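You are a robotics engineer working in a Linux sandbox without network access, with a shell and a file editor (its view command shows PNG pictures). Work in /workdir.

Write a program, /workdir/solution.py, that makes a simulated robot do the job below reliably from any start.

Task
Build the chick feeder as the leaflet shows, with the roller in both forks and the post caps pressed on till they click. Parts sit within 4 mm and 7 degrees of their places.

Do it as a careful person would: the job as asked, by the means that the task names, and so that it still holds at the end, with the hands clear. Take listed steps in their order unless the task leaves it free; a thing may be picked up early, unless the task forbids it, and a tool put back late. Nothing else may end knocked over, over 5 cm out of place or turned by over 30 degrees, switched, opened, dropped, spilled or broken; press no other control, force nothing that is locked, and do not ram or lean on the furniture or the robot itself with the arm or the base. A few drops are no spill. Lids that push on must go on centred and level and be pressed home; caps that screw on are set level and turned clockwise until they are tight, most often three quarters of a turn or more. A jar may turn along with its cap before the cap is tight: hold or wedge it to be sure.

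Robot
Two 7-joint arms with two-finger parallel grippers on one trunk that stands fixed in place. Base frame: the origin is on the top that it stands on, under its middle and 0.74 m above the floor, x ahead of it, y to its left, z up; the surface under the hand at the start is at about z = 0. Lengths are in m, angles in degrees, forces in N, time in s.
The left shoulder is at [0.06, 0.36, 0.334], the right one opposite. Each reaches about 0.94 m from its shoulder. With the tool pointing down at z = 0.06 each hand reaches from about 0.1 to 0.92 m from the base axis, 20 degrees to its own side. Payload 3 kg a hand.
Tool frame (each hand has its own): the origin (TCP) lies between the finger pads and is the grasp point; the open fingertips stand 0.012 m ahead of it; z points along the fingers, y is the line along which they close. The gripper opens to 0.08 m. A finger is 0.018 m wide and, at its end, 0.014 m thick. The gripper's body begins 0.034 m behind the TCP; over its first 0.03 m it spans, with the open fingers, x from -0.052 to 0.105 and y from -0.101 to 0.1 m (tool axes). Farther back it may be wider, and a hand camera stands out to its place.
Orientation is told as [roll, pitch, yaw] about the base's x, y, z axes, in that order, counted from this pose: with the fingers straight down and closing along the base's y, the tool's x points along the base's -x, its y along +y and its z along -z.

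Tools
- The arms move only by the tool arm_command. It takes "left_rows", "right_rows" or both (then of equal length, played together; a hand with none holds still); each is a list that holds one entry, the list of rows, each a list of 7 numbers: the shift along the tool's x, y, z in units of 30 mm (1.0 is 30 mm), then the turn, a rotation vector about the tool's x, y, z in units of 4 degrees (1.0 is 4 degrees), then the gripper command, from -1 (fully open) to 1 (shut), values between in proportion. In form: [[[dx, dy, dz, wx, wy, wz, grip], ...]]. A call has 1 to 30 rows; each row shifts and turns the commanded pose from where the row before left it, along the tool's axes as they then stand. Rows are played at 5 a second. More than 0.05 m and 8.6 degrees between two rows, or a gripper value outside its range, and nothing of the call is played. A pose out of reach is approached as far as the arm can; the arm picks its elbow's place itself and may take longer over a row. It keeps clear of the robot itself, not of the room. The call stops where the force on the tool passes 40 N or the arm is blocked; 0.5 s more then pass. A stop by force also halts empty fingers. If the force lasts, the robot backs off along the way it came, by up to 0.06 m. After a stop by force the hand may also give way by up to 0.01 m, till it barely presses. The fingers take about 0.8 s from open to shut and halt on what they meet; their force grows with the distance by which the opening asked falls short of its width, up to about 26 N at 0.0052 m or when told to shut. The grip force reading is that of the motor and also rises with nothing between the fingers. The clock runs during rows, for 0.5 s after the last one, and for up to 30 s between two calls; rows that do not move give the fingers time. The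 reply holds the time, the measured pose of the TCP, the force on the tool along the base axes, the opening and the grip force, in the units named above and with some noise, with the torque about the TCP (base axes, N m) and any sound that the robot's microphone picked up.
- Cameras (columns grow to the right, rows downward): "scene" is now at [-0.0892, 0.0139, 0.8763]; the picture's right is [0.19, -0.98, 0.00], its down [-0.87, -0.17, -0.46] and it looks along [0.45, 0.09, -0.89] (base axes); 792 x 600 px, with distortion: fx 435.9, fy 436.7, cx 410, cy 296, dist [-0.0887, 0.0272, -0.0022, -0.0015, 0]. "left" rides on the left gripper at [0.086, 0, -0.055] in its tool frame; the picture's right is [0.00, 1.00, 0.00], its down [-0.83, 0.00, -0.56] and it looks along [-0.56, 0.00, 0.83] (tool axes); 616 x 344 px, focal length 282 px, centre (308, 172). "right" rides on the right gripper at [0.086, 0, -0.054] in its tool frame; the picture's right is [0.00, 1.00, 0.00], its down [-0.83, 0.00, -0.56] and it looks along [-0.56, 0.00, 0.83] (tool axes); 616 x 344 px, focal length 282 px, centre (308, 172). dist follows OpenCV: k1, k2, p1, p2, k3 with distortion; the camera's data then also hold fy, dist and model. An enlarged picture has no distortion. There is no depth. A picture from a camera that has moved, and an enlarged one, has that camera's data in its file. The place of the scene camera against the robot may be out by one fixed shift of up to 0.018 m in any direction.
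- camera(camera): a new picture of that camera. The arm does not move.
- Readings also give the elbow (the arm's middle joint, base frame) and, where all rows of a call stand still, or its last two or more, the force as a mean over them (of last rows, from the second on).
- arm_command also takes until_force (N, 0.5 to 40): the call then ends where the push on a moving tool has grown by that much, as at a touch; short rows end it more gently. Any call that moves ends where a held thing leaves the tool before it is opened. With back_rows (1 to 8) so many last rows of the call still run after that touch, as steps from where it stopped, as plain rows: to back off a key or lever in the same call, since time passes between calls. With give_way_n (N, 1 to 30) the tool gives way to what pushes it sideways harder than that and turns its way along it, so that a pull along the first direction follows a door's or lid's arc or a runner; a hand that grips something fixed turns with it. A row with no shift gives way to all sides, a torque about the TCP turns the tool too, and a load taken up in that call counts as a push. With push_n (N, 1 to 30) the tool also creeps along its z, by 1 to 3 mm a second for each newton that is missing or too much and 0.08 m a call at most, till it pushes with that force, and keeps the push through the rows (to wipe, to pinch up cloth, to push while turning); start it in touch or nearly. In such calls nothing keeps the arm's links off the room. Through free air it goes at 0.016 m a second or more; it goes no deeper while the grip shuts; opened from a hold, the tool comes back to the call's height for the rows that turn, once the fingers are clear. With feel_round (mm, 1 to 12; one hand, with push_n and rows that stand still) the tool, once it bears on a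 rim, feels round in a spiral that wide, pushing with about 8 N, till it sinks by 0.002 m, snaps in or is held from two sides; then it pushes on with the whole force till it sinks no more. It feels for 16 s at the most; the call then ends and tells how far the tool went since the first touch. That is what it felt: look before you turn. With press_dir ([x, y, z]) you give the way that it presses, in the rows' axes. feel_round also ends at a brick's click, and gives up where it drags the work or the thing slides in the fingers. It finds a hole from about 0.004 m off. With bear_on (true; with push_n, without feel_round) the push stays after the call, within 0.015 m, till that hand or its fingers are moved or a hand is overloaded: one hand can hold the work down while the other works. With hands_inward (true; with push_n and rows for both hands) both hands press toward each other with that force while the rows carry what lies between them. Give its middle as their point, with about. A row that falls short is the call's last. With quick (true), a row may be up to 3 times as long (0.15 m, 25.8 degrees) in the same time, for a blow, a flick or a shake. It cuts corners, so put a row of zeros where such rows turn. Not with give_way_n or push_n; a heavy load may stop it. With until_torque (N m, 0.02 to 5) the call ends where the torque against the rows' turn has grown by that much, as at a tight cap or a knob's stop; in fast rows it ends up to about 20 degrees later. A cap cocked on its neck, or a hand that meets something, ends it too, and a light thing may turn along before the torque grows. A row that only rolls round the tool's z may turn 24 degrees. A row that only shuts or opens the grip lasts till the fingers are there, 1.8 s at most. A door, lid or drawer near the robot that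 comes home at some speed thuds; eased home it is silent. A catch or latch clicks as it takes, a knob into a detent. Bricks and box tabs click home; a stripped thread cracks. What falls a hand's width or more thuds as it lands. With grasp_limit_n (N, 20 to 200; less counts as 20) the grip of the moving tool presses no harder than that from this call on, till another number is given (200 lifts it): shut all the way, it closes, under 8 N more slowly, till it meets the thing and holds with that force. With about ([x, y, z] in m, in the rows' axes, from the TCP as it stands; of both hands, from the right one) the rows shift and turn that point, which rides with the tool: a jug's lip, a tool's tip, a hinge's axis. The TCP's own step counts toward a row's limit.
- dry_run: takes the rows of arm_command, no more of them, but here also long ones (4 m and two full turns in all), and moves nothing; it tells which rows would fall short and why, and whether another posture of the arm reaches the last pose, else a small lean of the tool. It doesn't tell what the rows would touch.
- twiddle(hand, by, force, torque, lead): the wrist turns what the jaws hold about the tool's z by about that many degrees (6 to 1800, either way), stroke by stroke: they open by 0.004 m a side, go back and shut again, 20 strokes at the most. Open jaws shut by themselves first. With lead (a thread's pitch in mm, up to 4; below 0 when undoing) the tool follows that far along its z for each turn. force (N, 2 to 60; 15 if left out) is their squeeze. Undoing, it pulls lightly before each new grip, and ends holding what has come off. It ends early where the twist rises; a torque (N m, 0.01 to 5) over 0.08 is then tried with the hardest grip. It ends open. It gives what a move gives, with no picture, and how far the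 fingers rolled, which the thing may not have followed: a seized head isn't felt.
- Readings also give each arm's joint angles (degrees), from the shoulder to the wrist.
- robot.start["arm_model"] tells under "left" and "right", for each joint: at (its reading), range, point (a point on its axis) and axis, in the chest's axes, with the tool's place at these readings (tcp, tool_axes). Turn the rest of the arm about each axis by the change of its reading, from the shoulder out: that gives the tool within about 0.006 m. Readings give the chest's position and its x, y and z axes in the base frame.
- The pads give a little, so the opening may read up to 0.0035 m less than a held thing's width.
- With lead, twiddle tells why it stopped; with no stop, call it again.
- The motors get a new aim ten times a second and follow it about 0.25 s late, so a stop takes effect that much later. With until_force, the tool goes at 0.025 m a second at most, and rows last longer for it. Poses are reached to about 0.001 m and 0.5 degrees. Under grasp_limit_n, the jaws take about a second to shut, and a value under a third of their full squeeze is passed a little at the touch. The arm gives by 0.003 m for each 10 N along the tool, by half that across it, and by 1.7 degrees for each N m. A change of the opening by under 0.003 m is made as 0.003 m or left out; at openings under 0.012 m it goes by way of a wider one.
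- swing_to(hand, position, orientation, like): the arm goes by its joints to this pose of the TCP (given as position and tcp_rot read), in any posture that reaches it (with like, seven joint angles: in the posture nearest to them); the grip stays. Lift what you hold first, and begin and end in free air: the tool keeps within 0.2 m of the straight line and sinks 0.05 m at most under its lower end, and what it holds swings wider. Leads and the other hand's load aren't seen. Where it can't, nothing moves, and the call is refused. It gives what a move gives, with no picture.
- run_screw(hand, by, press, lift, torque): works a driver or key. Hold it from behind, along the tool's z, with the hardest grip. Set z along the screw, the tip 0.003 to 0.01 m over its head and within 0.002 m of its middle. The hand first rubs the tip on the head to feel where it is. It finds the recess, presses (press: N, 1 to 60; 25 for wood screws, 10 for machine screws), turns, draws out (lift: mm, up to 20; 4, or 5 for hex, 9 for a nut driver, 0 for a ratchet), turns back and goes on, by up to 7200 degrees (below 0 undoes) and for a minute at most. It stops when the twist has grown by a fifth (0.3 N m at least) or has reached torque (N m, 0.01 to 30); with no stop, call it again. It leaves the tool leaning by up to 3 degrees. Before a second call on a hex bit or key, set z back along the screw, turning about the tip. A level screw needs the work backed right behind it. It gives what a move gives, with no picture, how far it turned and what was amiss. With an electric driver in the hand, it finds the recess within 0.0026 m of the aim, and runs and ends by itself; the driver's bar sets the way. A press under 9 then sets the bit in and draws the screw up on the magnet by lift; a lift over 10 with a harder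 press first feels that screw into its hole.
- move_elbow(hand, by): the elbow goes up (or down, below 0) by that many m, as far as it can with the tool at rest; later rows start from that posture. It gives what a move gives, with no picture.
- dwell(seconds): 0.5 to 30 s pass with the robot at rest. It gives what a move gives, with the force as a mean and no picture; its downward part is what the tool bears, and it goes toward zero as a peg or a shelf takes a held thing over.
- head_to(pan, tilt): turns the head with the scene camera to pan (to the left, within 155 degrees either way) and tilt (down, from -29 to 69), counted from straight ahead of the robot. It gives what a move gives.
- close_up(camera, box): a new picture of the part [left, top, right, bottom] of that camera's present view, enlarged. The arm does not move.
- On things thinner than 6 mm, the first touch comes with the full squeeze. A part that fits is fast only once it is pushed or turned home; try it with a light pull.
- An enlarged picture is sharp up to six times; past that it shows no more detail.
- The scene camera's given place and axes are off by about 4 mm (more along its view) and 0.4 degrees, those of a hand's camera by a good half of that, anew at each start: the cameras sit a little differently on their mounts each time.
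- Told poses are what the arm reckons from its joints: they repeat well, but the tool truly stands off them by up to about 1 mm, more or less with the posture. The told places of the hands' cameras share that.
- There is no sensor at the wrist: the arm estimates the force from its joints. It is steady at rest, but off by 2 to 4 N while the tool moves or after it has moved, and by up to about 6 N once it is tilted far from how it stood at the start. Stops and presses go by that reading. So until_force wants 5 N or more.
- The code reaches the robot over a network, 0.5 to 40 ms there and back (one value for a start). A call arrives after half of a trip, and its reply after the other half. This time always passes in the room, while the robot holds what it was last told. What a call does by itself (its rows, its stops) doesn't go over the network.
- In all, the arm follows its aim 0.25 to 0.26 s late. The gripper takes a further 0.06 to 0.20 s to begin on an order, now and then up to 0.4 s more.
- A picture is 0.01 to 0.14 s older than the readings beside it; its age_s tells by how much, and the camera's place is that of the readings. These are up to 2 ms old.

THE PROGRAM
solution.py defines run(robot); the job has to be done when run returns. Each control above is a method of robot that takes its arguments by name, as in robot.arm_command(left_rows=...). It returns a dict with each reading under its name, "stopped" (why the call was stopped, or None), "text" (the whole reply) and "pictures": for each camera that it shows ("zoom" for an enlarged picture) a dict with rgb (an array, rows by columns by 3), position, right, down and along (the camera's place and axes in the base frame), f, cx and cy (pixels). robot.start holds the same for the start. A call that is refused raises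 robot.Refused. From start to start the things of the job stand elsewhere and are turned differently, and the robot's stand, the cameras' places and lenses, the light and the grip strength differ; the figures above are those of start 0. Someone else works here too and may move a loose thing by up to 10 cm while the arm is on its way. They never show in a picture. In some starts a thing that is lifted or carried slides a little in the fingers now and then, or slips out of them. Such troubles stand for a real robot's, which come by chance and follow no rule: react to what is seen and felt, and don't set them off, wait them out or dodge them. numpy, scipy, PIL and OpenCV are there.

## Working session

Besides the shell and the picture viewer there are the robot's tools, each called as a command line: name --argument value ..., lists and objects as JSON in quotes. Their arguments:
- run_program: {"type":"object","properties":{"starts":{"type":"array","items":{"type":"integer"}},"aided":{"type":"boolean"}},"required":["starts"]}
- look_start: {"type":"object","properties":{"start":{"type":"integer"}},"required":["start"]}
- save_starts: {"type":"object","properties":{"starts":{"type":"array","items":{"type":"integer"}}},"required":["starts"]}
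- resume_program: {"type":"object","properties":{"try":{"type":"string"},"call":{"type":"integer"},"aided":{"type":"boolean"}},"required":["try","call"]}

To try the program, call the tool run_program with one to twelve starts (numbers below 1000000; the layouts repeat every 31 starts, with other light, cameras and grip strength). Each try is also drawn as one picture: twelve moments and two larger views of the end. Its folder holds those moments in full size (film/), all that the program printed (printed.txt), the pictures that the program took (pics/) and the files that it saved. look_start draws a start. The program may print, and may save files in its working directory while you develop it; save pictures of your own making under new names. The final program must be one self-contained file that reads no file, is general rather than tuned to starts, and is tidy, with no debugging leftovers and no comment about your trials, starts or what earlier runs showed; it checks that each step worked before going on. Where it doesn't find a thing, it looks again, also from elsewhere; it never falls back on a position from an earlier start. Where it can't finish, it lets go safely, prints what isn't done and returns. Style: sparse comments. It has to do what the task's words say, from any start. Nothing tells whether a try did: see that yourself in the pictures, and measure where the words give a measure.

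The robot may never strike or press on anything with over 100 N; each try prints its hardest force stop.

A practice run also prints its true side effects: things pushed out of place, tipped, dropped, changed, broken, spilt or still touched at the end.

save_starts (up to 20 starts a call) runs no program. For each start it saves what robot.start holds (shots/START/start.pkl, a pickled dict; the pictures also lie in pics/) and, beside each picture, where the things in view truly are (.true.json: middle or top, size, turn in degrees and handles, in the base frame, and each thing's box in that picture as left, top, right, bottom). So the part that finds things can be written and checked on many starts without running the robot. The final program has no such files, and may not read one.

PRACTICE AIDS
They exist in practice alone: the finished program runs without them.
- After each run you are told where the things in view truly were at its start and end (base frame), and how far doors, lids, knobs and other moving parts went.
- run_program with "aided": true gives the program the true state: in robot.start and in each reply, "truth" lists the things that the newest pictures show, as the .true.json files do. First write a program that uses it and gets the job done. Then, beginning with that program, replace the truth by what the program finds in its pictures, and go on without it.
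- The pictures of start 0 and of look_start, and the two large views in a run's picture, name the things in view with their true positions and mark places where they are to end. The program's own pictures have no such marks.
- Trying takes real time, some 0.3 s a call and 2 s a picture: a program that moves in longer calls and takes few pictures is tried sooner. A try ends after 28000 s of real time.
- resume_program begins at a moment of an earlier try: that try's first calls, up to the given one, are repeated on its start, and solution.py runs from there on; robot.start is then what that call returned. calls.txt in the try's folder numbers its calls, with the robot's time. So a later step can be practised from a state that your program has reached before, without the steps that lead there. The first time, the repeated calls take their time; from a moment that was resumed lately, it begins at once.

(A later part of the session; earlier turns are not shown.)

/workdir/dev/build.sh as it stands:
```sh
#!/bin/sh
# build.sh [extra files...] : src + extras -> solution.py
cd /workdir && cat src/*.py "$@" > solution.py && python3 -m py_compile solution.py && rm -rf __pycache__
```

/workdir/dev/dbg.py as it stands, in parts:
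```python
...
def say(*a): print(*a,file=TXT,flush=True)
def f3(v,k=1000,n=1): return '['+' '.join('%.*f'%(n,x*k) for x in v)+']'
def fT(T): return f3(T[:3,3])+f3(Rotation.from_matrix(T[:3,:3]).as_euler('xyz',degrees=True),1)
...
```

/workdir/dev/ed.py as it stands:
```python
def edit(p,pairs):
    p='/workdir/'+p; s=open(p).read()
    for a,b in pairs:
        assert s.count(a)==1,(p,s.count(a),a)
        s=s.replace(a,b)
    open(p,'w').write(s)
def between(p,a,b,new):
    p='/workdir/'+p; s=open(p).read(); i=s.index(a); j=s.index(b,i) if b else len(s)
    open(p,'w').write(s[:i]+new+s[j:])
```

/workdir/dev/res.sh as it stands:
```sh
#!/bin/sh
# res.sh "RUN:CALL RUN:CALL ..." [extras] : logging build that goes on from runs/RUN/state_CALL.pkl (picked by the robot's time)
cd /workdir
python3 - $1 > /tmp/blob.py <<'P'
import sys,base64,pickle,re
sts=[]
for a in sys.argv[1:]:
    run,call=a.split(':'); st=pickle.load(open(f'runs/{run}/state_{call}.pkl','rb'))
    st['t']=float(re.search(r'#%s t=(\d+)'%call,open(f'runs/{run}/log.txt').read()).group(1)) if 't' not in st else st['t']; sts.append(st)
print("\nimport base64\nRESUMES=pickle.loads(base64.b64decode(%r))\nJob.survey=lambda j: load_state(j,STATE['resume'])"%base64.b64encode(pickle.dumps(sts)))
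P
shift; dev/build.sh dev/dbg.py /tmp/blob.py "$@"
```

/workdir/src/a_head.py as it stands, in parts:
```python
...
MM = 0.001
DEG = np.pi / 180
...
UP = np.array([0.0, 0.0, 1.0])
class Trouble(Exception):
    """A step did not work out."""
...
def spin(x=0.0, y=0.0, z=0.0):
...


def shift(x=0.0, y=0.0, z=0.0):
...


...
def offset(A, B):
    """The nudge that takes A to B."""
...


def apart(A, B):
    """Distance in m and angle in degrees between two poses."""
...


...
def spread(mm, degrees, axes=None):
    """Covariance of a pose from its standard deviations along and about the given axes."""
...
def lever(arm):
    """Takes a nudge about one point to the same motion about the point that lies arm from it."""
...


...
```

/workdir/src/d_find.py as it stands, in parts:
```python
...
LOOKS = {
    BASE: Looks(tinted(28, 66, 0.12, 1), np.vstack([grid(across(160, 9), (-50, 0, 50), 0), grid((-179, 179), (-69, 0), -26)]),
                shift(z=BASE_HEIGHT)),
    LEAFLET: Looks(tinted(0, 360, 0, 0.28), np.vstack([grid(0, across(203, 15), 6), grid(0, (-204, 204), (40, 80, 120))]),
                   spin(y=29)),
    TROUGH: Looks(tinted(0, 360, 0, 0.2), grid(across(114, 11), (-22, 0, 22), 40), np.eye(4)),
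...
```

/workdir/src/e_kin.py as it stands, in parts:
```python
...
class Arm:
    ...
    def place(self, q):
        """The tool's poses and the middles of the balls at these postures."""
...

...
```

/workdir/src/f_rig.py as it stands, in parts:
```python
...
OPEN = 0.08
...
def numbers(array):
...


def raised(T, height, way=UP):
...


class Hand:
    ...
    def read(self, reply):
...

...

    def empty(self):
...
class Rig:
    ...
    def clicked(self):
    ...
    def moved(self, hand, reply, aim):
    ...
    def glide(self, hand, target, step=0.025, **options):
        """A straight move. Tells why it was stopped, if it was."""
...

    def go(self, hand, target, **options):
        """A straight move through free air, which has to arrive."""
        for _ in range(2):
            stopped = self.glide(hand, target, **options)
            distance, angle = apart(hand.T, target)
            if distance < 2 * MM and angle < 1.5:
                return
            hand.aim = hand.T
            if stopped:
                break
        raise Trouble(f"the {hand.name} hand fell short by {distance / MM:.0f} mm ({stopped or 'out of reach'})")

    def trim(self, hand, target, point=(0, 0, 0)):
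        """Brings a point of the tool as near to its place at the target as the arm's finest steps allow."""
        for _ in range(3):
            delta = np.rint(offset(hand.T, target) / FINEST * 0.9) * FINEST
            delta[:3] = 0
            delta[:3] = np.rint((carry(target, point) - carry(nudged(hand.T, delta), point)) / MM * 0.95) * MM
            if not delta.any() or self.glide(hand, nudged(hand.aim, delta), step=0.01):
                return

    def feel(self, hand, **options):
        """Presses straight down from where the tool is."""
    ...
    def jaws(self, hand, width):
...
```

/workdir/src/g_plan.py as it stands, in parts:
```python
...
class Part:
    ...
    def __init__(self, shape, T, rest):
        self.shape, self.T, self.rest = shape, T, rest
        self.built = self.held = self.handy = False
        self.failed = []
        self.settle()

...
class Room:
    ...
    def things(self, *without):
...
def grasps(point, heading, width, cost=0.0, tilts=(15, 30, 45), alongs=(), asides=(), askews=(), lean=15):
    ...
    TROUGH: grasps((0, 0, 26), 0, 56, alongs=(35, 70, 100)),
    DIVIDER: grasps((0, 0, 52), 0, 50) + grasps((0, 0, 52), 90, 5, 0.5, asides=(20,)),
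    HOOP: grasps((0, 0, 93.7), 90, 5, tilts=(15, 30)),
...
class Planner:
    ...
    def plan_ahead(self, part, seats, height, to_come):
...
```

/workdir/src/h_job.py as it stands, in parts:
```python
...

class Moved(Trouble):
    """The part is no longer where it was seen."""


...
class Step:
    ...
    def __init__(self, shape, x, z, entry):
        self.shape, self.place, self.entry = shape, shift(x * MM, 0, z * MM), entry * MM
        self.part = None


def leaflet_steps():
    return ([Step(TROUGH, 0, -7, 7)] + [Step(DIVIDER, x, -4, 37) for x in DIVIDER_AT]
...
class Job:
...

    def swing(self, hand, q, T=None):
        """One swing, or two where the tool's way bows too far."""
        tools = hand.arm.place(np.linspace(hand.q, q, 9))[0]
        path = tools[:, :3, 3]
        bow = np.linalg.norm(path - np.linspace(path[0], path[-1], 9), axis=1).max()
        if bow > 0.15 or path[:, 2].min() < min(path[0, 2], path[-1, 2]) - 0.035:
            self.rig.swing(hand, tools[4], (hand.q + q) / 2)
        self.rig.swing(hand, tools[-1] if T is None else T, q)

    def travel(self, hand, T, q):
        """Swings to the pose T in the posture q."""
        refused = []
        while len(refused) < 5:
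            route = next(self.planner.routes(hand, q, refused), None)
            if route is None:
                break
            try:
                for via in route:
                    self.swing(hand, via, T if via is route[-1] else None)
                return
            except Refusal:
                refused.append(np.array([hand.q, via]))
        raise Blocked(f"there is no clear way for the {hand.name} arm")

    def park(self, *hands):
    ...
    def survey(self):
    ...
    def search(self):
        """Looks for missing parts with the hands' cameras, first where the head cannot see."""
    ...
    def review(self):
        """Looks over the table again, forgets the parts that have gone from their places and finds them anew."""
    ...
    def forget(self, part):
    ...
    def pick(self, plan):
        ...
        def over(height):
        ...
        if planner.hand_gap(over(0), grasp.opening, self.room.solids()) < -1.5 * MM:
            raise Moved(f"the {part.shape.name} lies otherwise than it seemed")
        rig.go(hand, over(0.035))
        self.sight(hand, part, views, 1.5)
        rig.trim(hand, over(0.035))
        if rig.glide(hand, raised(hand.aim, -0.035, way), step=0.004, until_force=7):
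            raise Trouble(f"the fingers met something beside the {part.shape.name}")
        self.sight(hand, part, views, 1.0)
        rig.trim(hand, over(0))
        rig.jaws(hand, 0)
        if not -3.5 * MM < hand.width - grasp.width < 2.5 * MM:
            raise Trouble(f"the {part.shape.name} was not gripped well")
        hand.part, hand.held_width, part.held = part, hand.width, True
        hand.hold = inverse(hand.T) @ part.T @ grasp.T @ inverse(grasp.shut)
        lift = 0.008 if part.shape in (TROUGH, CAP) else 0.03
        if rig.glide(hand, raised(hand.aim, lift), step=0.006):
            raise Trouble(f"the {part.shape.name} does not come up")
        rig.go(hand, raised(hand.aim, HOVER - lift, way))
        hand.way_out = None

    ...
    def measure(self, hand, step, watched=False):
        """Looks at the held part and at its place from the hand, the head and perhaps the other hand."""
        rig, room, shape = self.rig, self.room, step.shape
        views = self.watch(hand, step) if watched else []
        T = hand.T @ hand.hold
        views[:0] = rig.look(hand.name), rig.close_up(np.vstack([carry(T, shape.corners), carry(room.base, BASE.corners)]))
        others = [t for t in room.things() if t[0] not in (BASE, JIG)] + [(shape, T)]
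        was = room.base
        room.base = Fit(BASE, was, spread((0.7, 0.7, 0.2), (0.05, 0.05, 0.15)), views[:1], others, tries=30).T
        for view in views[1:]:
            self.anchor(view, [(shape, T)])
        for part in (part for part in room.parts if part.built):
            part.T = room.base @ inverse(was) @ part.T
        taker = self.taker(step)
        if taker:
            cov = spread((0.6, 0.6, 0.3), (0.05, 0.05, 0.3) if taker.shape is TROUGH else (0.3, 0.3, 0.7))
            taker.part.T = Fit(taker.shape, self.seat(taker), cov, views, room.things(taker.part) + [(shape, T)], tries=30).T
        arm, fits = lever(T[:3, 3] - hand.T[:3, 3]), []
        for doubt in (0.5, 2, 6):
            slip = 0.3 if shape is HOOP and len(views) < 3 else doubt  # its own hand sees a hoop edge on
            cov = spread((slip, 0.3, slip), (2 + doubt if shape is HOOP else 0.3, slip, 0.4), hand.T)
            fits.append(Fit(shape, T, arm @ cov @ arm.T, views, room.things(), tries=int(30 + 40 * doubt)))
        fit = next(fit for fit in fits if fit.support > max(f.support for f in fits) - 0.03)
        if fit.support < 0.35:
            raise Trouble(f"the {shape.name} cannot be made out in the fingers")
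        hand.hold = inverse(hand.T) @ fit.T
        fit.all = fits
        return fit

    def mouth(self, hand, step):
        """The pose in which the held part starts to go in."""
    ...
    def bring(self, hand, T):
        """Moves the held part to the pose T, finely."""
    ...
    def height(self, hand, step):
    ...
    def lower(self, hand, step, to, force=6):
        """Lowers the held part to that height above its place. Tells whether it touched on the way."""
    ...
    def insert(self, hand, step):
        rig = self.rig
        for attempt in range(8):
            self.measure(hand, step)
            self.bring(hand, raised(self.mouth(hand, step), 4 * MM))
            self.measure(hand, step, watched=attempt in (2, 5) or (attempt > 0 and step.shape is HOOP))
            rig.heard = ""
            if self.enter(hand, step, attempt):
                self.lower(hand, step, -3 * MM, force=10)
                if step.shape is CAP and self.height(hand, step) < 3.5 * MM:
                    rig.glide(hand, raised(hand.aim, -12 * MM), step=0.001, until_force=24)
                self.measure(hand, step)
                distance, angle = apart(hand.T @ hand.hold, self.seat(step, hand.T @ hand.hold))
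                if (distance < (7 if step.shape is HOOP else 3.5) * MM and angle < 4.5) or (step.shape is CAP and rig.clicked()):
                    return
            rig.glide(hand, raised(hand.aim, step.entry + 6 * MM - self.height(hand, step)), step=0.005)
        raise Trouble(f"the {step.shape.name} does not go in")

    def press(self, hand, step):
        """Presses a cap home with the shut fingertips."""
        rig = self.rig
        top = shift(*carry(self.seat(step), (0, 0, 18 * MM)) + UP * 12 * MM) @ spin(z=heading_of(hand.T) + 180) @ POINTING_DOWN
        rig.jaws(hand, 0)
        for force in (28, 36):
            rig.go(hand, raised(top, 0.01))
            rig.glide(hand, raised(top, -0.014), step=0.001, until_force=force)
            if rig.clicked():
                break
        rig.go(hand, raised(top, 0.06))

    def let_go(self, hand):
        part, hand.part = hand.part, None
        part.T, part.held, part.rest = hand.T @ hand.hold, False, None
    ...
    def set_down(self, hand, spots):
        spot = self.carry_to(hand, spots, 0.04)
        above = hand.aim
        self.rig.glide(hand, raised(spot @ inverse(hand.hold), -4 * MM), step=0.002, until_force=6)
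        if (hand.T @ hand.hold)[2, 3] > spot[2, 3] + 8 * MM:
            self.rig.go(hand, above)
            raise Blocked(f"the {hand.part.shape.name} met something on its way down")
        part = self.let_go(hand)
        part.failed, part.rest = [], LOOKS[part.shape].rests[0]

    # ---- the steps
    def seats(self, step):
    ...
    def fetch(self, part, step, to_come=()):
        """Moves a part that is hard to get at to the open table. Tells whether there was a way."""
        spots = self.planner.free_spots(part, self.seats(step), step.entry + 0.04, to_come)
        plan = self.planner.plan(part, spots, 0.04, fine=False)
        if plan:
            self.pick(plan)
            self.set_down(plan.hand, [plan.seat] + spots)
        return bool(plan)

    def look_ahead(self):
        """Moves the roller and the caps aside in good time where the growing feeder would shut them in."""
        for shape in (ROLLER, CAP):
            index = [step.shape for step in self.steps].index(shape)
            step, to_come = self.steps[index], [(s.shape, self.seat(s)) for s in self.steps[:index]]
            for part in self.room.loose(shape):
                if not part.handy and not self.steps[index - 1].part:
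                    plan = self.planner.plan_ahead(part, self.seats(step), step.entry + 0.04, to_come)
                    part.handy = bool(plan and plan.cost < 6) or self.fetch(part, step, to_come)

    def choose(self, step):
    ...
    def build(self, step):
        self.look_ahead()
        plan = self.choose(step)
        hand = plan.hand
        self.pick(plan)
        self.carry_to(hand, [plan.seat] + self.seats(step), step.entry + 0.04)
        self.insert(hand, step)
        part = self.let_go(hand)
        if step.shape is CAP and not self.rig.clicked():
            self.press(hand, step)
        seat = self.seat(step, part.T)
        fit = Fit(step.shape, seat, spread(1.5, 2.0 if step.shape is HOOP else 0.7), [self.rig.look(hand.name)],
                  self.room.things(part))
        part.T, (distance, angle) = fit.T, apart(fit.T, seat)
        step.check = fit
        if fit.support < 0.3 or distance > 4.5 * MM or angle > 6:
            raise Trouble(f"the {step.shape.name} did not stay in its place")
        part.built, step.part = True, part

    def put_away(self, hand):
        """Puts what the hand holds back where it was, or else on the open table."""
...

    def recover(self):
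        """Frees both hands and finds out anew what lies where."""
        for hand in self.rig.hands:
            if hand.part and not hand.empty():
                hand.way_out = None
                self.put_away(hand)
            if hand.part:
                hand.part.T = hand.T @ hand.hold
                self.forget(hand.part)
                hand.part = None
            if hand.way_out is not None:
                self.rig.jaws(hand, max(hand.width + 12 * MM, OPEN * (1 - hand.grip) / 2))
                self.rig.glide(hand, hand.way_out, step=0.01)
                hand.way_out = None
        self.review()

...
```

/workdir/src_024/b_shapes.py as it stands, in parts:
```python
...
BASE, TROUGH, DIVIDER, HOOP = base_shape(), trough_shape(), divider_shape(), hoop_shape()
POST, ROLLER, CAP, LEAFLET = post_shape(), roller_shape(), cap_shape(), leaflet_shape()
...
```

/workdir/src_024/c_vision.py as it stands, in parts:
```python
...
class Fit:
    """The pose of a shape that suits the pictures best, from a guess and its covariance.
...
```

View /workdir/dev/m.png

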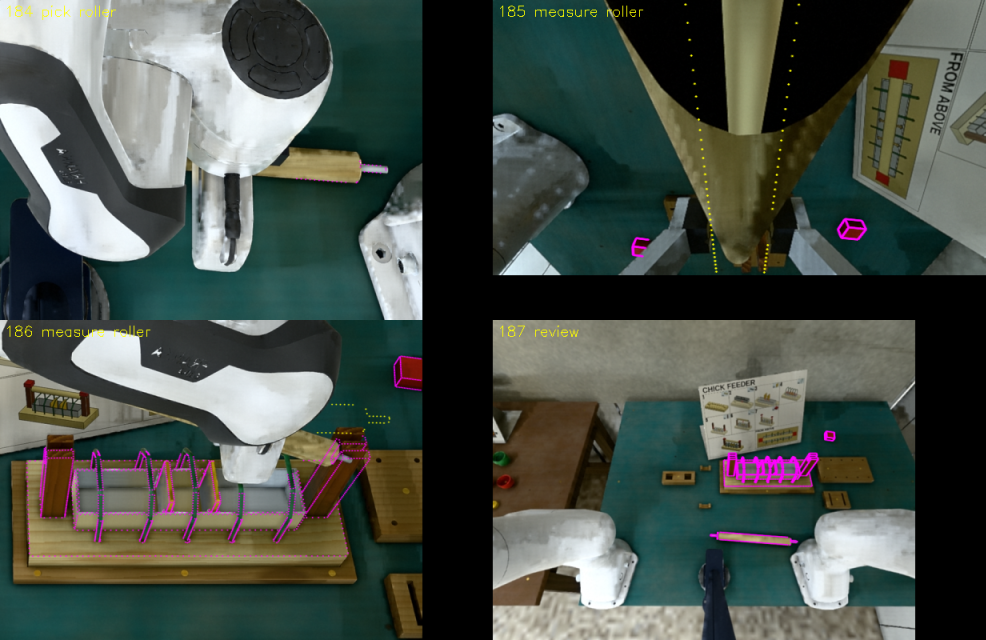

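```bash
cd /workdir && cp -r src src_027 && cat > /tmp/e1.py <<'E'
import sys; sys.path.insert(0,'/workdir/dev')
from ed import *
between('src/f_rig.py','    def go(self','    def trim(','''    def go(self, hand, target, **options):
        """A straight move through free air, which has to arrive."""
        stopped = self.glide(hand, target, **options)
        distance, angle = apart(hand.T, target)
        if distance > 2 * MM or angle > 1.5:
            hand.aim = hand.T
        if distance > 8 * MM or angle > 4:
            raise (Trouble if stopped else Refusal)(f"the {hand.name} hand fell short by {distance / MM:.0f} mm")

''')
between('src/h_job.py','    def swing(self','    def travel(','''    def swing(self, hand, q, T=None, splits=4):
        """Swings to the posture q; in halves where the tool's way bows too far or the robot finds no way."""
        tools = hand.arm.place(np.linspace(hand.q, q, 9))[0]
        T, path = tools[-1] if T is None else T, tools[:, :3, 3]
        bow = np.linalg.norm(path - np.linspace(path[0], path[-1], 9), axis=1).max()
        if not splits or (bow < 0.15 and path[:, 2].min() > min(path[0, 2], path[-1, 2]) - 0.035):
            try:
                return self.rig.swing(hand, T, q)
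            except Refusal:
                if apart(hand.T, T)[0] < 0.12 and bow < 0.01 and np.abs(q - hand.q).max() < 40:
                    return self.rig.go(hand, T)
                if not splits:
                    raise
        self.swing(hand, (hand.q + q) / 2, splits=splits - 1)
        self.swing(hand, q, T, splits - 1)

''')
edit('src/g_plan.py',[("grasps((0, 0, 52), 90, 5, 0.5, asides=(20,))","grasps((0, 0, 52), 90, 5, 0.5)"),
("self.built = self.held = self.handy = False\n        self.failed = []","self.built = self.held = self.handy = False\n        self.failed, self.fetches = [], 0")])
edit('src/h_job.py',[
("""        rig.trim(hand, over(0))
        rig.jaws(hand, 0)
""","""        rig.trim(hand, over(0))
        if apart(hand.T, over(0))[0] > 3 * MM:
            raise Trouble(f"the hand does not get to the {part.shape.name}")
        rig.jaws(hand, 0)
"""),
("""        part = self.let_go(hand)
        part.failed, part.rest = [], LOOKS[part.shape].rests[0]
""","""        if apart(spot, hand.part.T)[0] > 0.02:
            hand.part.failed = []
        part = self.let_go(hand)
        part.rest = LOOKS[part.shape].rests[0]
"""),
("watched=attempt in (2, 5) or (attempt > 0 and step.shape is HOOP))","watched=attempt > 0)"),
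("""        self.part = None


def leaflet""","""        self.hover = self.entry + 0.04 + 0.4 * shape.half[0]  # a long part may have tipped in the fingers
        self.part = None


def leaflet"""),
("""        arm, fits = lever(T[:3, 3] - hand.T[:3, 3]), []
        for doubt in (0.5, 2, 6):
            slip = 0.3 if shape is HOOP and len(views) < 3 else doubt  # its own hand sees a hoop edge on
            cov = spread((slip, 0.3, slip), (2 + doubt if shape is HOOP else 0.3, slip, 0.4), hand.T)
            fits.append(Fit(shape, T, arm @ cov @ arm.T, views, room.things(), tries=int(30 + 40 * doubt)))
""","""        fits = []
        for doubt, tipped in ((0.5, 0), (2, 0), (6, 0), (6, 14), (6, -14), (6, 28), (6, -28)):
            if tipped and max(fit.support for fit in fits) > 0.55:
                break
            T = hand.T @ spin(y=tipped) @ hand.hold
            slip = 0.3 if shape is HOOP and len(views) < 3 else doubt  # its own hand sees a hoop edge on
            cov = spread((slip, 0.3, slip), (2 + doubt if shape is HOOP else 0.3, slip, 0.4), hand.T)
            arm = lever(T[:3, 3] - hand.T[:3, 3])
            fits.append(Fit(shape, T, arm @ cov @ arm.T, views, room.things(), tries=int(30 + 40 * doubt)))
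"""),
("""                if not part.handy and not self.steps[index - 1].part:
                    plan = self.planner.plan_ahead(part, self.seats(step), step.entry + 0.04, to_come)
                    part.handy = bool(plan and plan.cost < 6) or self.fetch(part, step, to_come)
""","""                if not part.handy and len(part.failed) < 3 and not self.steps[index - 1].part:
                    plan = self.planner.plan_ahead(part, self.seats(step), step.hover, to_come)
                    part.handy = bool(plan and plan.cost < 6) or self.fetch(part, step, to_come)
"""),
])
edit('src/g_plan.py',[("self.failed, self.fetches = [], 0","self.failed = []")])
s=open('/workdir/src/h_job.py').read().replace("step.entry + 0.04","step.hover").replace("self.hover = self.entry + 0.04","self.hover = self.entry + 0.04"); open('/workdir/src/h_job.py','w').write(s)
E
python3 /tmp/e1.py; grep -n "hover" src/h_job.py; python3 - <<'E'
import re,glob,collections
import numpy as np
D=collections.defaultdict(list)
for f in glob.glob('/workdir/runs/027*/log.txt'):
    cur=None
    for l in open(f):
        m=re.search(r'PICK (\w+)',l)
        if m: cur=m.group(1)
        m=re.search(r'measure pic \d+ sup \[.*?\] \[(.*?)\]',l)
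        if m: D[cur].append(max(map(float,m.group(1).split())))
for k,v in D.items(): print(k,len(v),np.percentile(v,[0,2,10,50,90]))
E
```

```text
18:        self.hover = self.entry + 0.04 + 0.4 * shape.half[0]  # a long part may have tipped in the fingers
444:        spots = self.planner.free_spots(part, self.seats(step), step.hover, to_come)
458:                    plan = self.planner.plan_ahead(part, self.seats(step), step.hover, to_come)
465:            plans = (self.planner.plan(part, self.seats(step), step.hover) for part in parts)
478:        self.carry_to(hand, [plan.seat] + self.seats(step), step.hover)
499:            self.set_down(hand, self.planner.free_spots(part, self.seats(step), step.hover))
trough 30 [61.   61.58 65.9  74.   81.1 ]
divider 62 [35.   38.64 62.1  81.   87.  ]
hoop 162 [57. 63. 65. 72. 78.]
post 60 [59.   59.18 63.   67.   73.  ]
roller 27 [64.   64.52 67.6  74.   81.  ]
cap 60 [65.   66.36 71.9  82.   88.  ]
```

```bash
cd /workdir && grep -E "measure pic [0-9]+ sup \[.*\] \[[345][0-9] [345][0-9] [345][0-9]\]" runs/027*/log.txt | cut -c1-260
```

```text
runs/027_start10/log.txt:  measure pic 73 sup [0.59 0.47] [57 57 57] dhold [-0.09 -0.38 -0.13][-0.05 0.02 0.14] vs seat [-0.67 -1.68 62.05][-0.21 0.15 0.30] dbase [0.89 0.06 0.08] err[-0.4 -0.9 -1.1] tilt 0
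runs/027_start13/log.txt:  measure pic 49 sup [0.74 0.43] [52 56 54] dhold [-1.32 0.12 -1.48][0.03 1.64 0.10] vs seat [-0.64 0.04 0.31][-0.23 1.63 -0.01] dbase [0.04 0.08 -0.06] err[0.3 0.5 0.5] tilt 0
runs/027_start13/log.txt:  measure pic 112 sup [0.63 0.36] [58 59 59] dhold [-0.35 0.44 -0.21][0.26 0.17 0.08] vs seat [-0.07 0.51 27.28][0.30 -0.02 0.20] dbase [0.11 0.26 -0.03] err[0.4 -0.5 -0.7] tilt 0
runs/027_start5/log.txt:  measure pic 76 sup [0.57 0.00] [57 57 57] dhold [-0.03 -0.23 0.00][-0.14 0.01 -0.03] vs seat [0.32 -0.34 41.23][-0.09 0.07 -0.29] dbase [-0.12 -0.02 0.05] err[0.1 -0.2 1.5] tilt 1
runs/027_start5/log.txt:  measure pic 78 sup [0.45 0.00] [43 45 48] dhold [0.16 1.05 0.50][0.35 -0.07 0.03] vs seat [0.77 0.99 2.26][0.29 -0.02 0.27] dbase [-0.02 0.01 0.20] err[0.4 0.6 1.9] tilt 1
runs/027_start5/log.txt:  measure pic 149 sup [0.59 0.41] [56 59 59] dhold [-0.01 0.34 0.16][0.15 -0.07 0.02] vs seat [-0.42 -0.08 64.20][-0.03 -0.09 -0.11] dbase [0.44 0.25 -0.00] err[-0.5 0.1 -0.4] tilt 0
runs/027_start6/log.txt:  measure pic 67 sup [0.75 0.38] [51 55 55] dhold [-1.26 -0.03 -1.40][-0.05 1.43 0.19] vs seat [-0.39 -0.17 0.06][0.01 1.73 0.12] dbase [-0.08 -0.08 0.02] err[-0.0 0.5 -0.1] tilt 0
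```

```bash
cd /workdir && grep -E "measure pic" runs/027*/log.txt | grep -E "\[(3[0-9]|4[0-9]) [0-9]+ [0-9]+\] dhold" | cut -c1-260; grep -n -E "\] \[[0-9] |\] \[[12][0-9] " runs/027*/log.txt | grep measure | cut -c1-250; grep -B3 -A8 "measure pic 76 " runs/027_start5/log.txt | cut -c1-250
```

```text
runs/027_start14/log.txt:  measure pic 121 sup [0.73 0.74] [33 43 73] dhold [-8.77 1.59 1.49][0.65 -0.55 -0.43] vs seat [-8.26 1.72 65.47][0.69 -0.67 -0.78] dbase [0.14 -0.34 0.01] err[-0.5 -0.4 1.1] tilt 1
runs/027_start3/log.txt:  measure pic 127 sup [0.62 0.73] [32 47 68] dhold [-7.93 0.59 0.93][0.43 -0.51 -0.22] vs seat [-7.25 -0.61 64.85][0.23 -0.58 -0.06] dbase [0.09 0.28 -0.02] err[-0.2 0.1 0.4] tilt 0
runs/027_start5/log.txt:  measure pic 78 sup [0.45 0.00] [43 45 48] dhold [0.16 1.05 0.50][0.35 -0.07 0.03] vs seat [0.77 0.99 2.26][0.29 -0.02 0.27] dbase [-0.02 0.01 0.20] err[0.4 0.6 1.9] tilt 1
runs/027_start5/log.txt:  measure pic 96 sup [0.64 0.75] [35 66 66] dhold [-0.38 -8.20 0.02][-5.22 0.18 0.40] vs seat [-0.47 -8.90 62.71][-5.30 0.39 0.22] dbase [-0.18 0.05 -0.04] err[-0.1 0.4 6.0] tilt 6
runs/027_start8/log.txt:  measure pic 26 sup [0.87 0.78] [32 29 84] dhold [-0.11 1.04 -11.68][0.15 0.28 0.17] vs seat [-0.30 0.89 -0.46][0.11 0.09 0.07] dbase [0.37 0.00 0.04] err[0.0 -0.2 -0.5] tilt 0
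runs/027_start8/log.txt:  measure pic 111 sup [0.64 0.63] [34 39 63] dhold [0.48 0.44 -19.94][0.30 -0.20 0.02] vs seat [1.27 -0.29 43.42][0.30 -0.28 0.03] dbase [-0.79 0.31 0.02] err[-0.3 -0.4 -1.1] tilt 0
runs/027_start9/log.txt:  measure pic 150 sup [0.71 0.76] [48 48 73] dhold [-0.30 -0.07 -18.12][0.23 0.13 -0.14] vs seat [-0.25 -0.11 46.09][0.32 0.24 -0.07] dbase [0.41 -0.10 0.07] err[0.3 -0.1 -0.4] tilt 0
runs/027_start3/log.txt:216:  measure pic 173 sup [0.78 0.00] [21 39 78] dhold [11.59 -0.32 -1.84][0.06 -0.09 -0.27] vs seat [12.83 -0.97 45.79][-0.21 -0.01 -0.09] dbase [-0.67 0.27 -0.07] err[2.5 -0.2 -2.4] tilt 1
runs/027_start3/log.txt:264:  measure pic 197 sup [0.76 0.00] [22 76 76] dhold [0.10 -3.98 -1.11][1.47 -0.02 -0.52] vs seat [0.44 -3.60 45.38][1.15 0.41 -0.20] dbase [0.14 -0.13 0.07] err[0.0 -1.6 -2.2] tilt 1
runs/027_start4/log.txt:247:  measure pic 171 sup [0.88 0.00] [17 35 88] dhold [-0.08 2.48 -9.31][2.46 0.07 -0.10] vs seat [-1.56 2.18 37.49][2.01 0.33 0.31] dbase [1.02 0.19 0.01] err[0.7 1.1 0.3] tilt 3
runs/027_start5/log.txt:68:  measure pic 58 sup [0.36 0.00] [18 36 36] dhold [-4.13 -0.23 2.22][-0.16 2.50 -0.19] vs seat [-4.09 -0.56 79.13][-0.17 2.43 -0.05] dbase [-0.21 0.04 -0.05] err[-1.9 8.9 4.1] tilt 3
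runs/027_start5/log.txt:70:  measure pic 60 sup [0.35 0.00] [24 35 35] dhold [2.71 -0.64 -1.12][-0.25 -2.69 -0.02] vs seat [2.57 -0.16 39.97][-0.19 -2.66 -0.15] dbase [0.22 -0.06 0.09] err[-0.7 8.3 3.0] tilt 4
runs/027_start8/log.txt:232:  measure pic 167 sup [0.80 0.71] [23 57 77] dhold [7.45 -0.00 0.24][0.09 0.04 -0.08] vs seat [7.49 -0.76 46.60][0.14 0.02 -0.15] dbase [0.22 0.58 -0.00] err[0.2 -0.3 0.6] tilt 0
  held [49.2] hold vs nominal [-0.63 0.18 -0.02][-0.06 -0.12 -0.23]
  measure pic 74 sup [0.76 0.00] [71 76 77] dhold [-0.27 -2.09 -2.22][-0.68 0.09 -0.05] vs seat [-1.10 -2.68 74.57][-0.57 0.04 -0.24] dbase [0.16 -0.24 0.05] err[-0.3 0.7 1.0] tilt 0
  #212 t=302 arm_c l {'until_force': 8} [336.2 15.9 128.7] F [1.4, 1.4, 0.3] w 0.0492  
  measure pic 76 sup [0.57 0.00] [57 57 57] dhold [-0.03 -0.23 0.00][-0.14 0.01 -0.03] vs seat [0.32 -0.34 41.23][-0.09 0.07 -0.29] dbase [-0.12 -0.02 0.05] err[0.1 -0.2 1.5] tilt 1
  #216 t=306 arm_c l {'until_force': 6} [336.2 15.7 117.7] F [1.1, 0.8, 1.8] w 0.0492  
  lower ->30.2 (entry 37) False
  enter 0 True -6.8
  #217 t=312 arm_c l {'until_force': 10} [336.4 15.9 89.6] F [0.6, 1.3, 0.6] w 0.0492 stopped in row 28 (left hand): the force on the tool changed by as much as was asked; the commanded  
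  lower ->2.1 (entry 37) True
  measure pic 78 sup [0.45 0.00] [43 45 48] dhold [0.16 1.05 0.50][0.35 -0.07 0.03] vs seat [0.77 0.99 2.26][0.29 -0.02 0.27] dbase [-0.02 0.01 0.20] err[0.4 0.6 1.9] tilt 1
  BUILT divider 0.59 [-0.53 0.75 -0.21][-0.15 0.28 -0.06] err[-0.7 0.6 -0.6] tilt 0
#222 t=315 PICK hoop left cost 0.4 tool [0.0 0.0 93.7][0.0 -0.0 90.0] part [366.3 -246.9 3.7][0.0 -3.1 90.2]
```

```bash
cd /workdir && sed -n 52,90p runs/027_start5/log.txt | cut -c1-220; cd dev;  python3 lg.py 027_start5 2o 0.8 58 60 
```

```text
  !! Refusal the left arm cannot swing there: it found no way there; nothing moved
  #131 REFUSED swing_to {'hand': 'left', 'position': [0.2315592647867059, -0.3008906158956815, 0.14100000000000001], 'orientation': [0.0, 0.0, -179.68056531470816], 'like': [45.23838550638544, 42.72693757163381, 36.25238
  !! Refusal the left arm cannot swing there: it found no way there; nothing moved
  #133 REFUSED swing_to {'hand': 'left', 'position': [0.2315592647867059, -0.3008906158956815, 0.14100000000000001], 'orientation': [0.0, 0.0, -179.68056531470816], 'like': [45.23838550638544, 42.72693757163381, 36.25238
  !! Refusal the left arm cannot swing there: it found no way there; nothing moved
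  #135 REFUSED swing_to {'hand': 'left', 'position': [0.2315592647867059, -0.3008906158956815, 0.14100000000000001], 'orientation': [0.0, 0.0, -179.68056531470816], 'like': [45.23838550638544, 42.72693757163381, 36.25238
  !! Refusal the left arm cannot swing there: it found no way there; nothing moved
  !! Blocked there is no clear way for the left arm
  REVIEWED t=210 pic 54 [('divider', '[232 -301 4]'), ('post', '[324 380 3]'), ('post', '[325 306 3]'), ('roller', '[291 236 15]'), ('cap', '[175 -189 0]'), ('cap', '[198 -387 0]')] missing []
#144 t=210 PICK divider left cost 6.8 tool [-20.0 0.0 52.0][0.0 -0.0 -90.0] part [231.6 -300.9 4.0][0.0 0.0 -89.7]
  sight pic 54 0.71 0.73 [-0.00 1.36 0.03][-0.07 0.02 -0.21] err[1.6 0.5 0.0] tilt 0
  sight pic 55 0.72 0.71 [-0.64 -0.04 -0.95][-0.06 0.05 0.03] err[0.9 0.5 -0.9] tilt 0
  sight pic 56 0.74 0.73 [-0.13 -0.16 -0.07][-0.07 0.05 -0.12] err[0.8 0.4 -1.0] tilt 0
  #156 t=226 arm_c l {'until_force': 7} [231.2 -280.0 54.8] F [0.2, 0.8, 1.8] w 0.0632  
  sight pic 57 0.67 0.72 [-0.11 -0.10 -0.13][-0.03 0.10 0.04] err[0.8 0.3 -1.1] tilt 0
  held [4.0] hold vs nominal [-0.05 -9.23 4.02][1.67 -0.32 -0.07]
  measure pic 58 sup [0.36 0.00] [18 36 36] dhold [-4.13 -0.23 2.22][-0.16 2.50 -0.19] vs seat [-4.09 -0.56 79.13][-0.17 2.43 -0.05] dbase [-0.21 0.04 -0.05] err[-1.9 8.9 4.1] tilt 3
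  #165 t=236 arm_c l {'until_force': 8} [335.5 6.2 128.3] F [0.7, 0.5, 2.0] w 0.004  
  measure pic 60 sup [0.35 0.00] [24 35 35] dhold [2.71 -0.64 -1.12][-0.25 -2.69 -0.02] vs seat [2.57 -0.16 39.97][-0.19 -2.66 -0.15] dbase [0.22 -0.06 0.09] err[-0.7 8.3 3.0] tilt 4
  #169 t=238 arm_c l {'until_force': 8} [335.2 7.3 128.3] F [0.1, 0.6, 0.6] w 0.004  
  #170 t=240 arm_c l {'until_force': 6} [335.1 6.3 119.3] F [0.8, -0.3, 0.5] w 0.004  
  lower ->31.0 (entry 37) False
  enter 0 True -6.0
  #171 t=246 arm_c l {'until_force': 10} [335.4 5.0 92.4] F [1.1, 1.6, 0.2] w 0.004 stopped in row 27 (left hand): the force on the tool changed by as much as was asked; the commanded  
  lower ->4.1 (entry 37) True
  !! Trouble the divider cannot be made out in the fingers
  #177 t=255 arm_c l {'until_force': 6} [232.2 -306.9 74.4] F [0.2, 0.6, -0.1] w 0.004 stopped in row 16 (left hand): the force on the tool changed by as much as was asked; the commanded  
  !! Blocked the divider met something on its way down
  #181 t=268 arm_c l {'until_force': 6} [155.3 -86.7 58.3] F [1.7, 0.8, 1.6] w 0.004 stopped in row 22 (left hand): the force on the tool changed by as much as was asked; the commanded  
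  REVIEWED t=274 pic 71 [('divider', '[151 -81 3]'), ('post', '[324 380 3]'), ('post', '[325 306 3]'), ('roller', '[291 236 15]'), ('cap', '[175 -189 0]'), ('cap', '[198 -387 0]')] missing []
#192 t=274 PICK divider left cost 0.6 tool [0.0 0.0 52.0][0.0 -0.0 180.0] part [150.6 -81.2 3.1][0.1 -0.0 -60.0]
  sight pic 71 0.41 0.36 [3.93 -5.25 1.01][0.00 0.10 0.65] err[-0.4 1.5 4.1] tilt 0
  sight pic 72 0.48 0.52 [1.52 -2.49 -0.07][-0.25 -0.12 -0.29] err[1.0 -0.8 4.0] tilt 0
  #202 t=290 arm_c l {'until_force': 7} [155.8 -89.0 56.2] F [0.2, -0.4, 0.7] w 0.0676  
  sight pic 73 0.58 0.56 [0.32 -0.50 -0.79][0.40 0.25 0.01] err[1.5 -1.6 3.2] tilt 0
  held [49.2] hold vs nominal [-0.63 0.18 -0.02][-0.06 -0.12 -0.23]
  measure pic 74 sup [0.76 0.00] [71 76 77] dhold [-0.27 -2.09 -2.22][-0.68 0.09 -0.05] vs seat [-1.10 -2.68 74.57][-0.57 0.04 -0.24] dbase [0.16 -0.24 0.05] err[-0.3 0.7 1.0] tilt 0
  #212 t=302 arm_c l {'until_force': 8} [336.2 15.9 128.7] F [1.4, 1.4, 0.3] w 0.0492  
  measure pic 76 sup [0.57 0.00] [57 57 57] dhold [-0.03 -0.23 0.00][-0.14 0.01 -0.03] vs seat [0.32 -0.34 41.23][-0.09 0.07 -0.29] dbase [-0.12 -0.02 0.05] err[0.1 -0.2 1.5] tilt 1
```

View /workdir/dev/m.png

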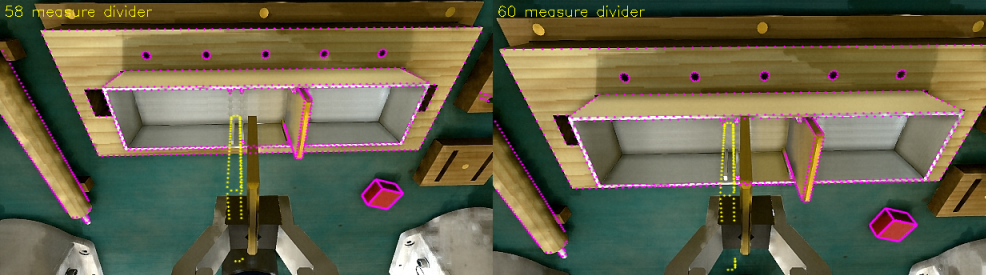

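```bash
cd /workdir && cat > /tmp/e2.py <<'E'
import sys; sys.path.insert(0,'/workdir/dev')
from ed import *
edit('src/h_job.py',[
("((0.5, 0), (2, 0), (6, 0), (6, 14), (6, -14), (6, 28), (6, -28)):\n            if tipped and max(fit.support for fit in fits) > 0.55:",
 "((0.5, 0), (2, 0), (6, 0), (12, 0), (6, 14), (6, -14), (6, 28), (6, -28)):\n            if len(fits) > 2 and max(fit.support for fit in fits) > 0.55:"),
("(2 + doubt if shape is HOOP else 0.3, slip, 0.4)","(2 + doubt if shape is HOOP else 0.3, min(slip, 6), 0.4)"),
("""        if rig.glide(hand, raised(hand.aim, lift), step=0.006):
            raise Trouble""","""        if rig.glide(hand, raised(hand.aim, lift), step=0.006):
            hand.part, part.held = None, False
            raise Trouble"""),
("""            self.measure(hand, step, watched=attempt > 0)
            rig.heard = ""
""","""            hand.way_out = raised(hand.aim, 0.01)
            self.measure(hand, step, watched=attempt > 0)
            rig.heard = ""
"""),
("""                    rig.glide(hand, raised(hand.aim, -12 * MM), step=0.001, until_force=24)
                self.measure""","""                    rig.glide(hand, raised(hand.aim, -12 * MM), step=0.001, until_force=24)
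                if step.shape is CAP and rig.clicked():
                    return
                self.measure"""),
("if (distance < (7 if step.shape is HOOP else 3.5) * MM and angle < 4.5) or (step.shape is CAP and rig.clicked()):",
 "if distance < (7 if step.shape is HOOP else 3.5) * MM and angle < 4.5:"),
("""            rig.go(hand, raised(top, 0.01))
            rig.glide""","""            rig.go(hand, raised(top, 0.01))
            rig.trim(hand, raised(top, 0.01))
            rig.glide"""),
("""        if fit.support < 0.3 or distance > 4.5 * MM or angle > 6:
""","""        if step.shape is CAP and self.rig.clicked():
            part.T = seat
        elif fit.support < 0.3 or distance > 4.5 * MM or angle > 6:
"""),
])
between('src/h_job.py','    def recover(self)',None,'''    def free(self, hand):
        """Takes the hand out of where it is and empties it."""
        if hand.part and hand.empty():
            hand.part.T = hand.T @ hand.hold
            self.forget(hand.part)
            hand.part = None
        if hand.way_out is not None:
            if not hand.part:
                self.rig.jaws(hand, max(hand.width + 12 * MM, OPEN * (1 - hand.grip) / 2))
            self.rig.glide(hand, hand.way_out, step=0.006)
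            hand.way_out = None
        if hand.part:
            self.put_away(hand)

    def lay_down(self, hand):
        """Lowers what the hand still holds until it rests on something, and lets go."""
        if hand.part:
            self.rig.glide(hand, raised(hand.aim, -hand.T[2, 3]), step=0.005, until_force=6)
            self.let_go(hand)

    def complete(self, step):
        for attempt in range(ATTEMPTS):
            try:
                if attempt:
                    for hand in self.rig.hands:
                        self.free(hand)
                    self.review()
                return self.build(step)
            except Trouble:
                if attempt == ATTEMPTS - 1:
                    raise

    def work(self):
        self.survey()
        for step in self.steps:
            self.complete(step)

    def leave(self):
        """Ends with both hands empty and clear of the work."""
        for action, hand in itertools.product((self.free, self.lay_down, self.park), self.rig.hands):
            try:
                action(hand)
            except (Trouble, self.rig.robot.Refused) as trouble:
                print(f"While clearing the hands: {trouble}.")


def run(robot):
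    job = Job(robot)
    try:
        job.work()
    except (Trouble, robot.Refused) as trouble:
        print(f"Stopped: {trouble}.")
    job.leave()
    undone = [step.shape.name for step in job.steps if not step.part]
    print(f"Not done: {', '.join(undone)}." if undone else "The feeder is built.")
''')
edit('src/h_job.py',[("class Moved(Trouble):","ATTEMPTS = 8\n\n\nclass Moved(Trouble):"),
("""            if rig.clicked():
                break
        rig.go(hand, raised(top, 0.06))
""","""            if rig.clicked():
                break
        else:
            print("A cap sits on its post, but no click was heard.")
        rig.go(hand, raised(top, 0.06))
"""),
("        for attempt in range(8):\n            self.measure","        for attempt in range(ATTEMPTS):\n            self.measure"),
])
E
python3 /tmp/e2.py; grep -n "measure pic\|enter\|lower\|PICK hoop\|BUILT\|until_force': 6" runs/027_start9/log.txt | sed -n '/PICK hoop/,$p' | awk '/#268 /{f=1} f' | head -50 | cut -c1-220
```

```text
116:#268 t=366 PICK hoop left cost 0.5 tool [0.0 0.0 93.7][0.0 -0.0 -90.0] part [416.6 -330.2 3.7][-0.0 -2.9 90.0]
123:  measure pic 104 sup [0.72 0.77] [73 73 73] dhold [0.01 0.36 -0.03][0.12 -0.01 -0.12] vs seat [-0.08 0.43 61.92][0.24 -0.05 -0.29] dbase [-0.11 -0.09 -0.09] err[-0.2 1.4 -0.9] tilt 0
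125:  measure pic 106 sup [0.73 0.73] [73 73 73] dhold [0.01 -0.89 -0.11][-0.54 -0.02 -0.40] vs seat [-0.02 -0.96 25.66][-0.30 -0.07 -0.39] dbase [0.05 0.21 -0.05] err[-0.1 0.6 -1.2] tilt 0
126:  #296 t=396 arm_c l {'until_force': 6} [385.5 89.2 130.5] F [-1.5, 1.0, 1.1] w 0.0037 stopped in row 7 (left hand): the force on the tool changed by as much as was asked; the commanded p 
127:  lower ->20.4 (entry 22) True
128:  enter 0 False -1.6
129:  measure pic 108 sup [0.77 0.80] [78 78 76] dhold [0.11 -0.15 0.03][0.06 -0.04 -0.23] vs seat [0.16 1.26 27.76][0.76 -0.11 -0.03] dbase [0.02 -0.23 0.05] err[0.0 -0.3 -1.1] tilt 1
131:  measure pic 110 sup [0.70 0.88 0.74] [73 74 74] dhold [0.05 -0.00 0.65][-0.03 -0.04 -0.01] vs seat [0.31 -0.55 26.35][0.23 -0.15 -0.14] dbase [0.02 0.20 0.05] err[0.2 0.6 -0.4] tilt 1
132:  #308 t=408 arm_c l {'until_force': 6} [385.7 89.4 130.6] F [-1.1, 0.1, 2.2] w 0.0037 stopped in row 6 (left hand): the force on the tool changed by as much as was asked; the commanded p 
133:  lower ->21.0 (entry 22) True
134:  enter 1 False -1.0
135:  measure pic 113 sup [0.71 0.83] [73 74 72] dhold [-0.16 0.14 -0.16][0.14 0.04 -0.16] vs seat [0.31 0.61 28.08][0.28 -0.12 -0.15] dbase [-0.10 -0.19 -0.09] err[0.1 0.5 -0.8] tilt 1
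137:  measure pic 115 sup [0.67 0.85 0.76] [73 73 73] dhold [0.20 -0.04 0.35][-0.06 -0.07 0.10] vs seat [0.44 -0.11 26.24][-0.18 -0.19 -0.18] dbase [-0.00 0.12 -0.01] err[0.2 0.3 -0.6] tilt 0
138:  #319 t=421 arm_c l {'until_force': 6} [385.6 89.3 130.5] F [-1.7, -0.4, 2.5] w 0.0037 stopped in row 7 (left hand): the force on the tool changed by as much as was asked; the commanded p 
139:  lower ->21.2 (entry 22) True
140:  enter 2 False -0.8
141:  measure pic 118 sup [0.67 0.84] [69 69 71] dhold [-0.23 0.12 -0.07][0.09 0.07 -0.04] vs seat [0.26 -0.05 27.83][-0.10 -0.12 -0.21] dbase [0.05 0.06 0.04] err[0.1 0.3 0.0] tilt 0
143:  measure pic 120 sup [0.67 0.87 0.77] [74 74 74] dhold [0.42 -0.01 -0.00][-0.01 -0.13 0.03] vs seat [0.65 0.01 26.02][-0.11 -0.25 -0.18] dbase [0.13 -0.17 0.11] err[0.5 0.2 -0.7] tilt 0
144:  #334 t=437 arm_c l {'until_force': 6} [383.9 89.6 130.6] F [-2.8, 0.1, 1.6] w 0.0037 stopped in row 8 (left hand): the force on the tool changed by as much as was asked; the commanded p 
145:  lower ->21.1 (entry 22) True
146:  enter 3 False -0.9
147:  measure pic 123 sup [0.68 0.87] [71 70 70] dhold [-0.30 0.18 -0.05][0.16 0.12 -0.13] vs seat [-1.22 0.50 27.60][0.05 -0.12 -0.35] dbase [-0.10 -0.01 -0.12] err[-0.4 -0.4 -0.2] tilt 1
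149:  measure pic 125 sup [0.67 0.86 0.79] [75 75 75] dhold [0.18 0.17 0.12][0.06 0.01 -0.00] vs seat [0.33 0.20 25.90][0.01 -0.12 0.18] dbase [-0.10 0.00 0.01] err[0.1 0.3 0.1] tilt 1
150:  #346 t=451 arm_c l {'until_force': 6} [386.2 88.1 129.5] F [-1.8, 0.3, 0.0] w 0.0037 stopped in row 8 (left hand): the force on the tool changed by as much as was asked; the commanded p 
151:  lower ->20.2 (entry 22) True
152:  enter 4 False -1.8
153:  measure pic 128 sup [0.67 0.75] [68 68 69] dhold [-0.41 1.30 -0.05][0.75 0.18 0.45] vs seat [0.75 1.06 27.48][0.76 0.06 0.61] dbase [0.28 0.24 0.07] err[-0.1 0.8 -0.3] tilt 0
155:  measure pic 130 sup [0.72 0.75 0.80] [77 77 75] dhold [-0.10 -1.04 0.08][-0.82 -0.06 0.46] vs seat [-0.17 -0.88 26.52][-0.47 -0.01 0.57] dbase [-0.16 -0.15 0.03] err[-0.2 0.7 -0.2] tilt 0
156:  #359 t=466 arm_c l {'until_force': 6} [385.6 88.4 125.6] F [-1.0, 1.1, 0.7] w 0.0037  
157:  lower ->16.2 (entry 22) False
158:  enter 5 True -5.8
160:  lower ->-0.8 (entry 22) False
161:  measure pic 133 sup [0.69 0.00] [69 71 70] dhold [0.00 1.48 0.05][1.00 0.02 0.14] vs seat [0.28 0.90 -0.66][1.04 -0.08 0.21] dbase [-0.18 0.02 -0.06] err[-0.0 1.3 -0.5] tilt 0
162:  BUILT hoop 0.73 [0.25 0.55 -0.35][0.39 -0.48 -0.35] err[-0.4 1.5 -0.2] tilt 0
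163:#365 t=473 PICK hoop right cost 1.5 tool [0.0 0.0 95.6][-0.0 15.0 90.0] part [416.9 -375.4 3.7][0.0 2.3 -89.8]
170:  measure pic 140 sup [0.66 0.76] [71 71 71] dhold [-0.39 -0.23 0.07][-0.43 0.13 -0.69] vs seat [-0.34 0.26 62.28][-0.62 0.15 -0.85] dbase [0.61 -0.78 0.03] err[0.2 0.2 -0.4] tilt 1
172:  measure pic 142 sup [0.73 0.76] [74 74 74] dhold [-0.02 -0.28 0.00][-0.23 0.01 0.08] vs seat [0.46 -0.49 25.59][-0.36 -0.04 0.10] dbase [-0.28 -0.03 -0.10] err[-0.4 0.3 -0.2] tilt 0
173:  #393 t=503 arm_c r {'until_force': 6} [385.9 136.3 127.2] F [0.9, 1.9, 2.5] w 0.0037  
174:  lower ->15.9 (entry 22) False
175:  enter 0 True -6.1
177:  lower ->-0.5 (entry 22) False
178:  measure pic 144 sup [0.70 0.65] [69 69 69] dhold [0.09 0.36 -0.01][0.22 -0.03 0.07] vs seat [0.77 0.71 -0.55][0.35 -0.17 0.17] dbase [0.08 0.07 0.02] err[-0.1 0.9 -0.4] tilt 0
179:  BUILT hoop 0.70 [-0.91 -0.62 -0.38][-0.37 0.75 0.31] err[-1.0 0.2 -0.2] tilt 0
186:  measure pic 150 sup [0.71 0.76] [48 48 73] dhold [-0.30 -0.07 -18.12][0.23 0.13 -0.14] vs seat [-0.25 -0.11 46.09][0.32 0.24 -0.07] dbase [0.41 -0.10 0.07] err[0.3 -0.1 -0.4] tilt 0
188:  measure pic 152 sup [0.66 0.80] [69 69 69] dhold [0.18 0.28 0.21][0.14 -0.06 -0.23] vs seat [-0.07 -0.19 28.23][0.04 -0.11 -0.24] dbase [-0.37 0.19 0.09] err[-0.5 0.3 0.8] tilt 0
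189:  #425 t=540 arm_c r {'until_force': 6} [384.9 -102.0 183.5] F [0.2, 2.0, 2.5] w 0.0248  
190:  lower ->18.4 (entry 24) False
191:  enter 0 True -5.6
193:  lower ->0.2 (entry 24) False
194:  measure pic 154 sup [0.70 0.88] [71 73 73] dhold [-0.13 -0.76 -0.44][-0.33 0.05 -0.15] vs seat [0.14 0.00 -0.27][-0.10 -0.06 -0.43] dbase [0.27 -0.13 0.08] err[0.2 -0.4 0.4] tilt 0
```

```bash
cd /workdir && cat > dev/x8.py <<'E'

def _work(self):
    self.survey(); rig=self.rig
    step=next(s for s in self.steps if not s.part)
    self.park(*rig.hands)
    def insert(hand,step):
        rng=np.random.default_rng(2); k=0
        depth=lambda: step.entry-self.height(hand,step)
        def rows(ds,**o):
            R=hand.T[:3,:3]; M=self.mouth(hand,step)[:3,:3]
            rs=[numbers([*(M@np.array([d[0],d[1],0])*MM@R/0.03),*(UP*d[2]@R/4),hand.grip]) for d in ds]
            rig.moved(hand,rig.robot.arm_command(**{hand.name+'_rows':[rs]},press_dir=numbers(-UP@R),**o),None)
        S={'hard':lambda:self.lower(hand,step,step.entry-7*MM,force=10),
           'feel':lambda:rig.feel(hand,push_n=10,feel_round=3),
           'wig':lambda:rows([(0,1,0),(0,1,0),(0,-1,0),(0,-1,0),(0,-1,0),(0,-1,0),(0,1,0),(0,1,0),(0,0,1),(0,0,1),(0,0,-1),(0,0,-1),(0,0,-1),(0,0,-1),(0,0,1),(0,0,1)],push_n=8)}
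        for n in range(30):
            self.measure(hand, step); self.bring(hand, raised(self.mouth(hand, step), 4 * MM)); self.measure(hand, step,watched=True)
            err=rng.uniform(-1,1,3)*(1.8,1.8,1.5)
            self.bring(hand, raised(self.mouth(hand, step), 3 * MM)@shift(*err[:2]*MM)@spin(z=err[2]))
            e=offset(self.mouth(hand,step),hand.T@hand.hold); e=e.reshape(2,3)@self.mouth(hand,step)[:3,:3]
            self.lower(hand,step,step.entry-6*MM); res=['%.1f'%(depth()*1000)]
            if depth()<3.3*MM:
                for i in range(3):
                    name=list(S)[(k+i)%3]; S[name](); res.append('%s %.1f'%(name,depth()*1000))
                    if depth()>3.3*MM: break
                k+=1
            f=self.measure(hand,step)
            say('TRY',n,'err',f3(e[0,:2]),'%.1f'%(e[1,2]/DEG),res,'now %.1f'%(depth()*1000),'hold',fT(hand.hold))
            rig.glide(hand, raised(hand.aim, step.entry + 6 * MM - self.height(hand, step)), step=0.005)
        Job.insert(self,hand,step)
    self.insert=insert; self.build(step)
Job.work=_work
E
dev/res.sh "027_start9:268 027_start9:365" dev/x8.py
```

```text
(no output)
```

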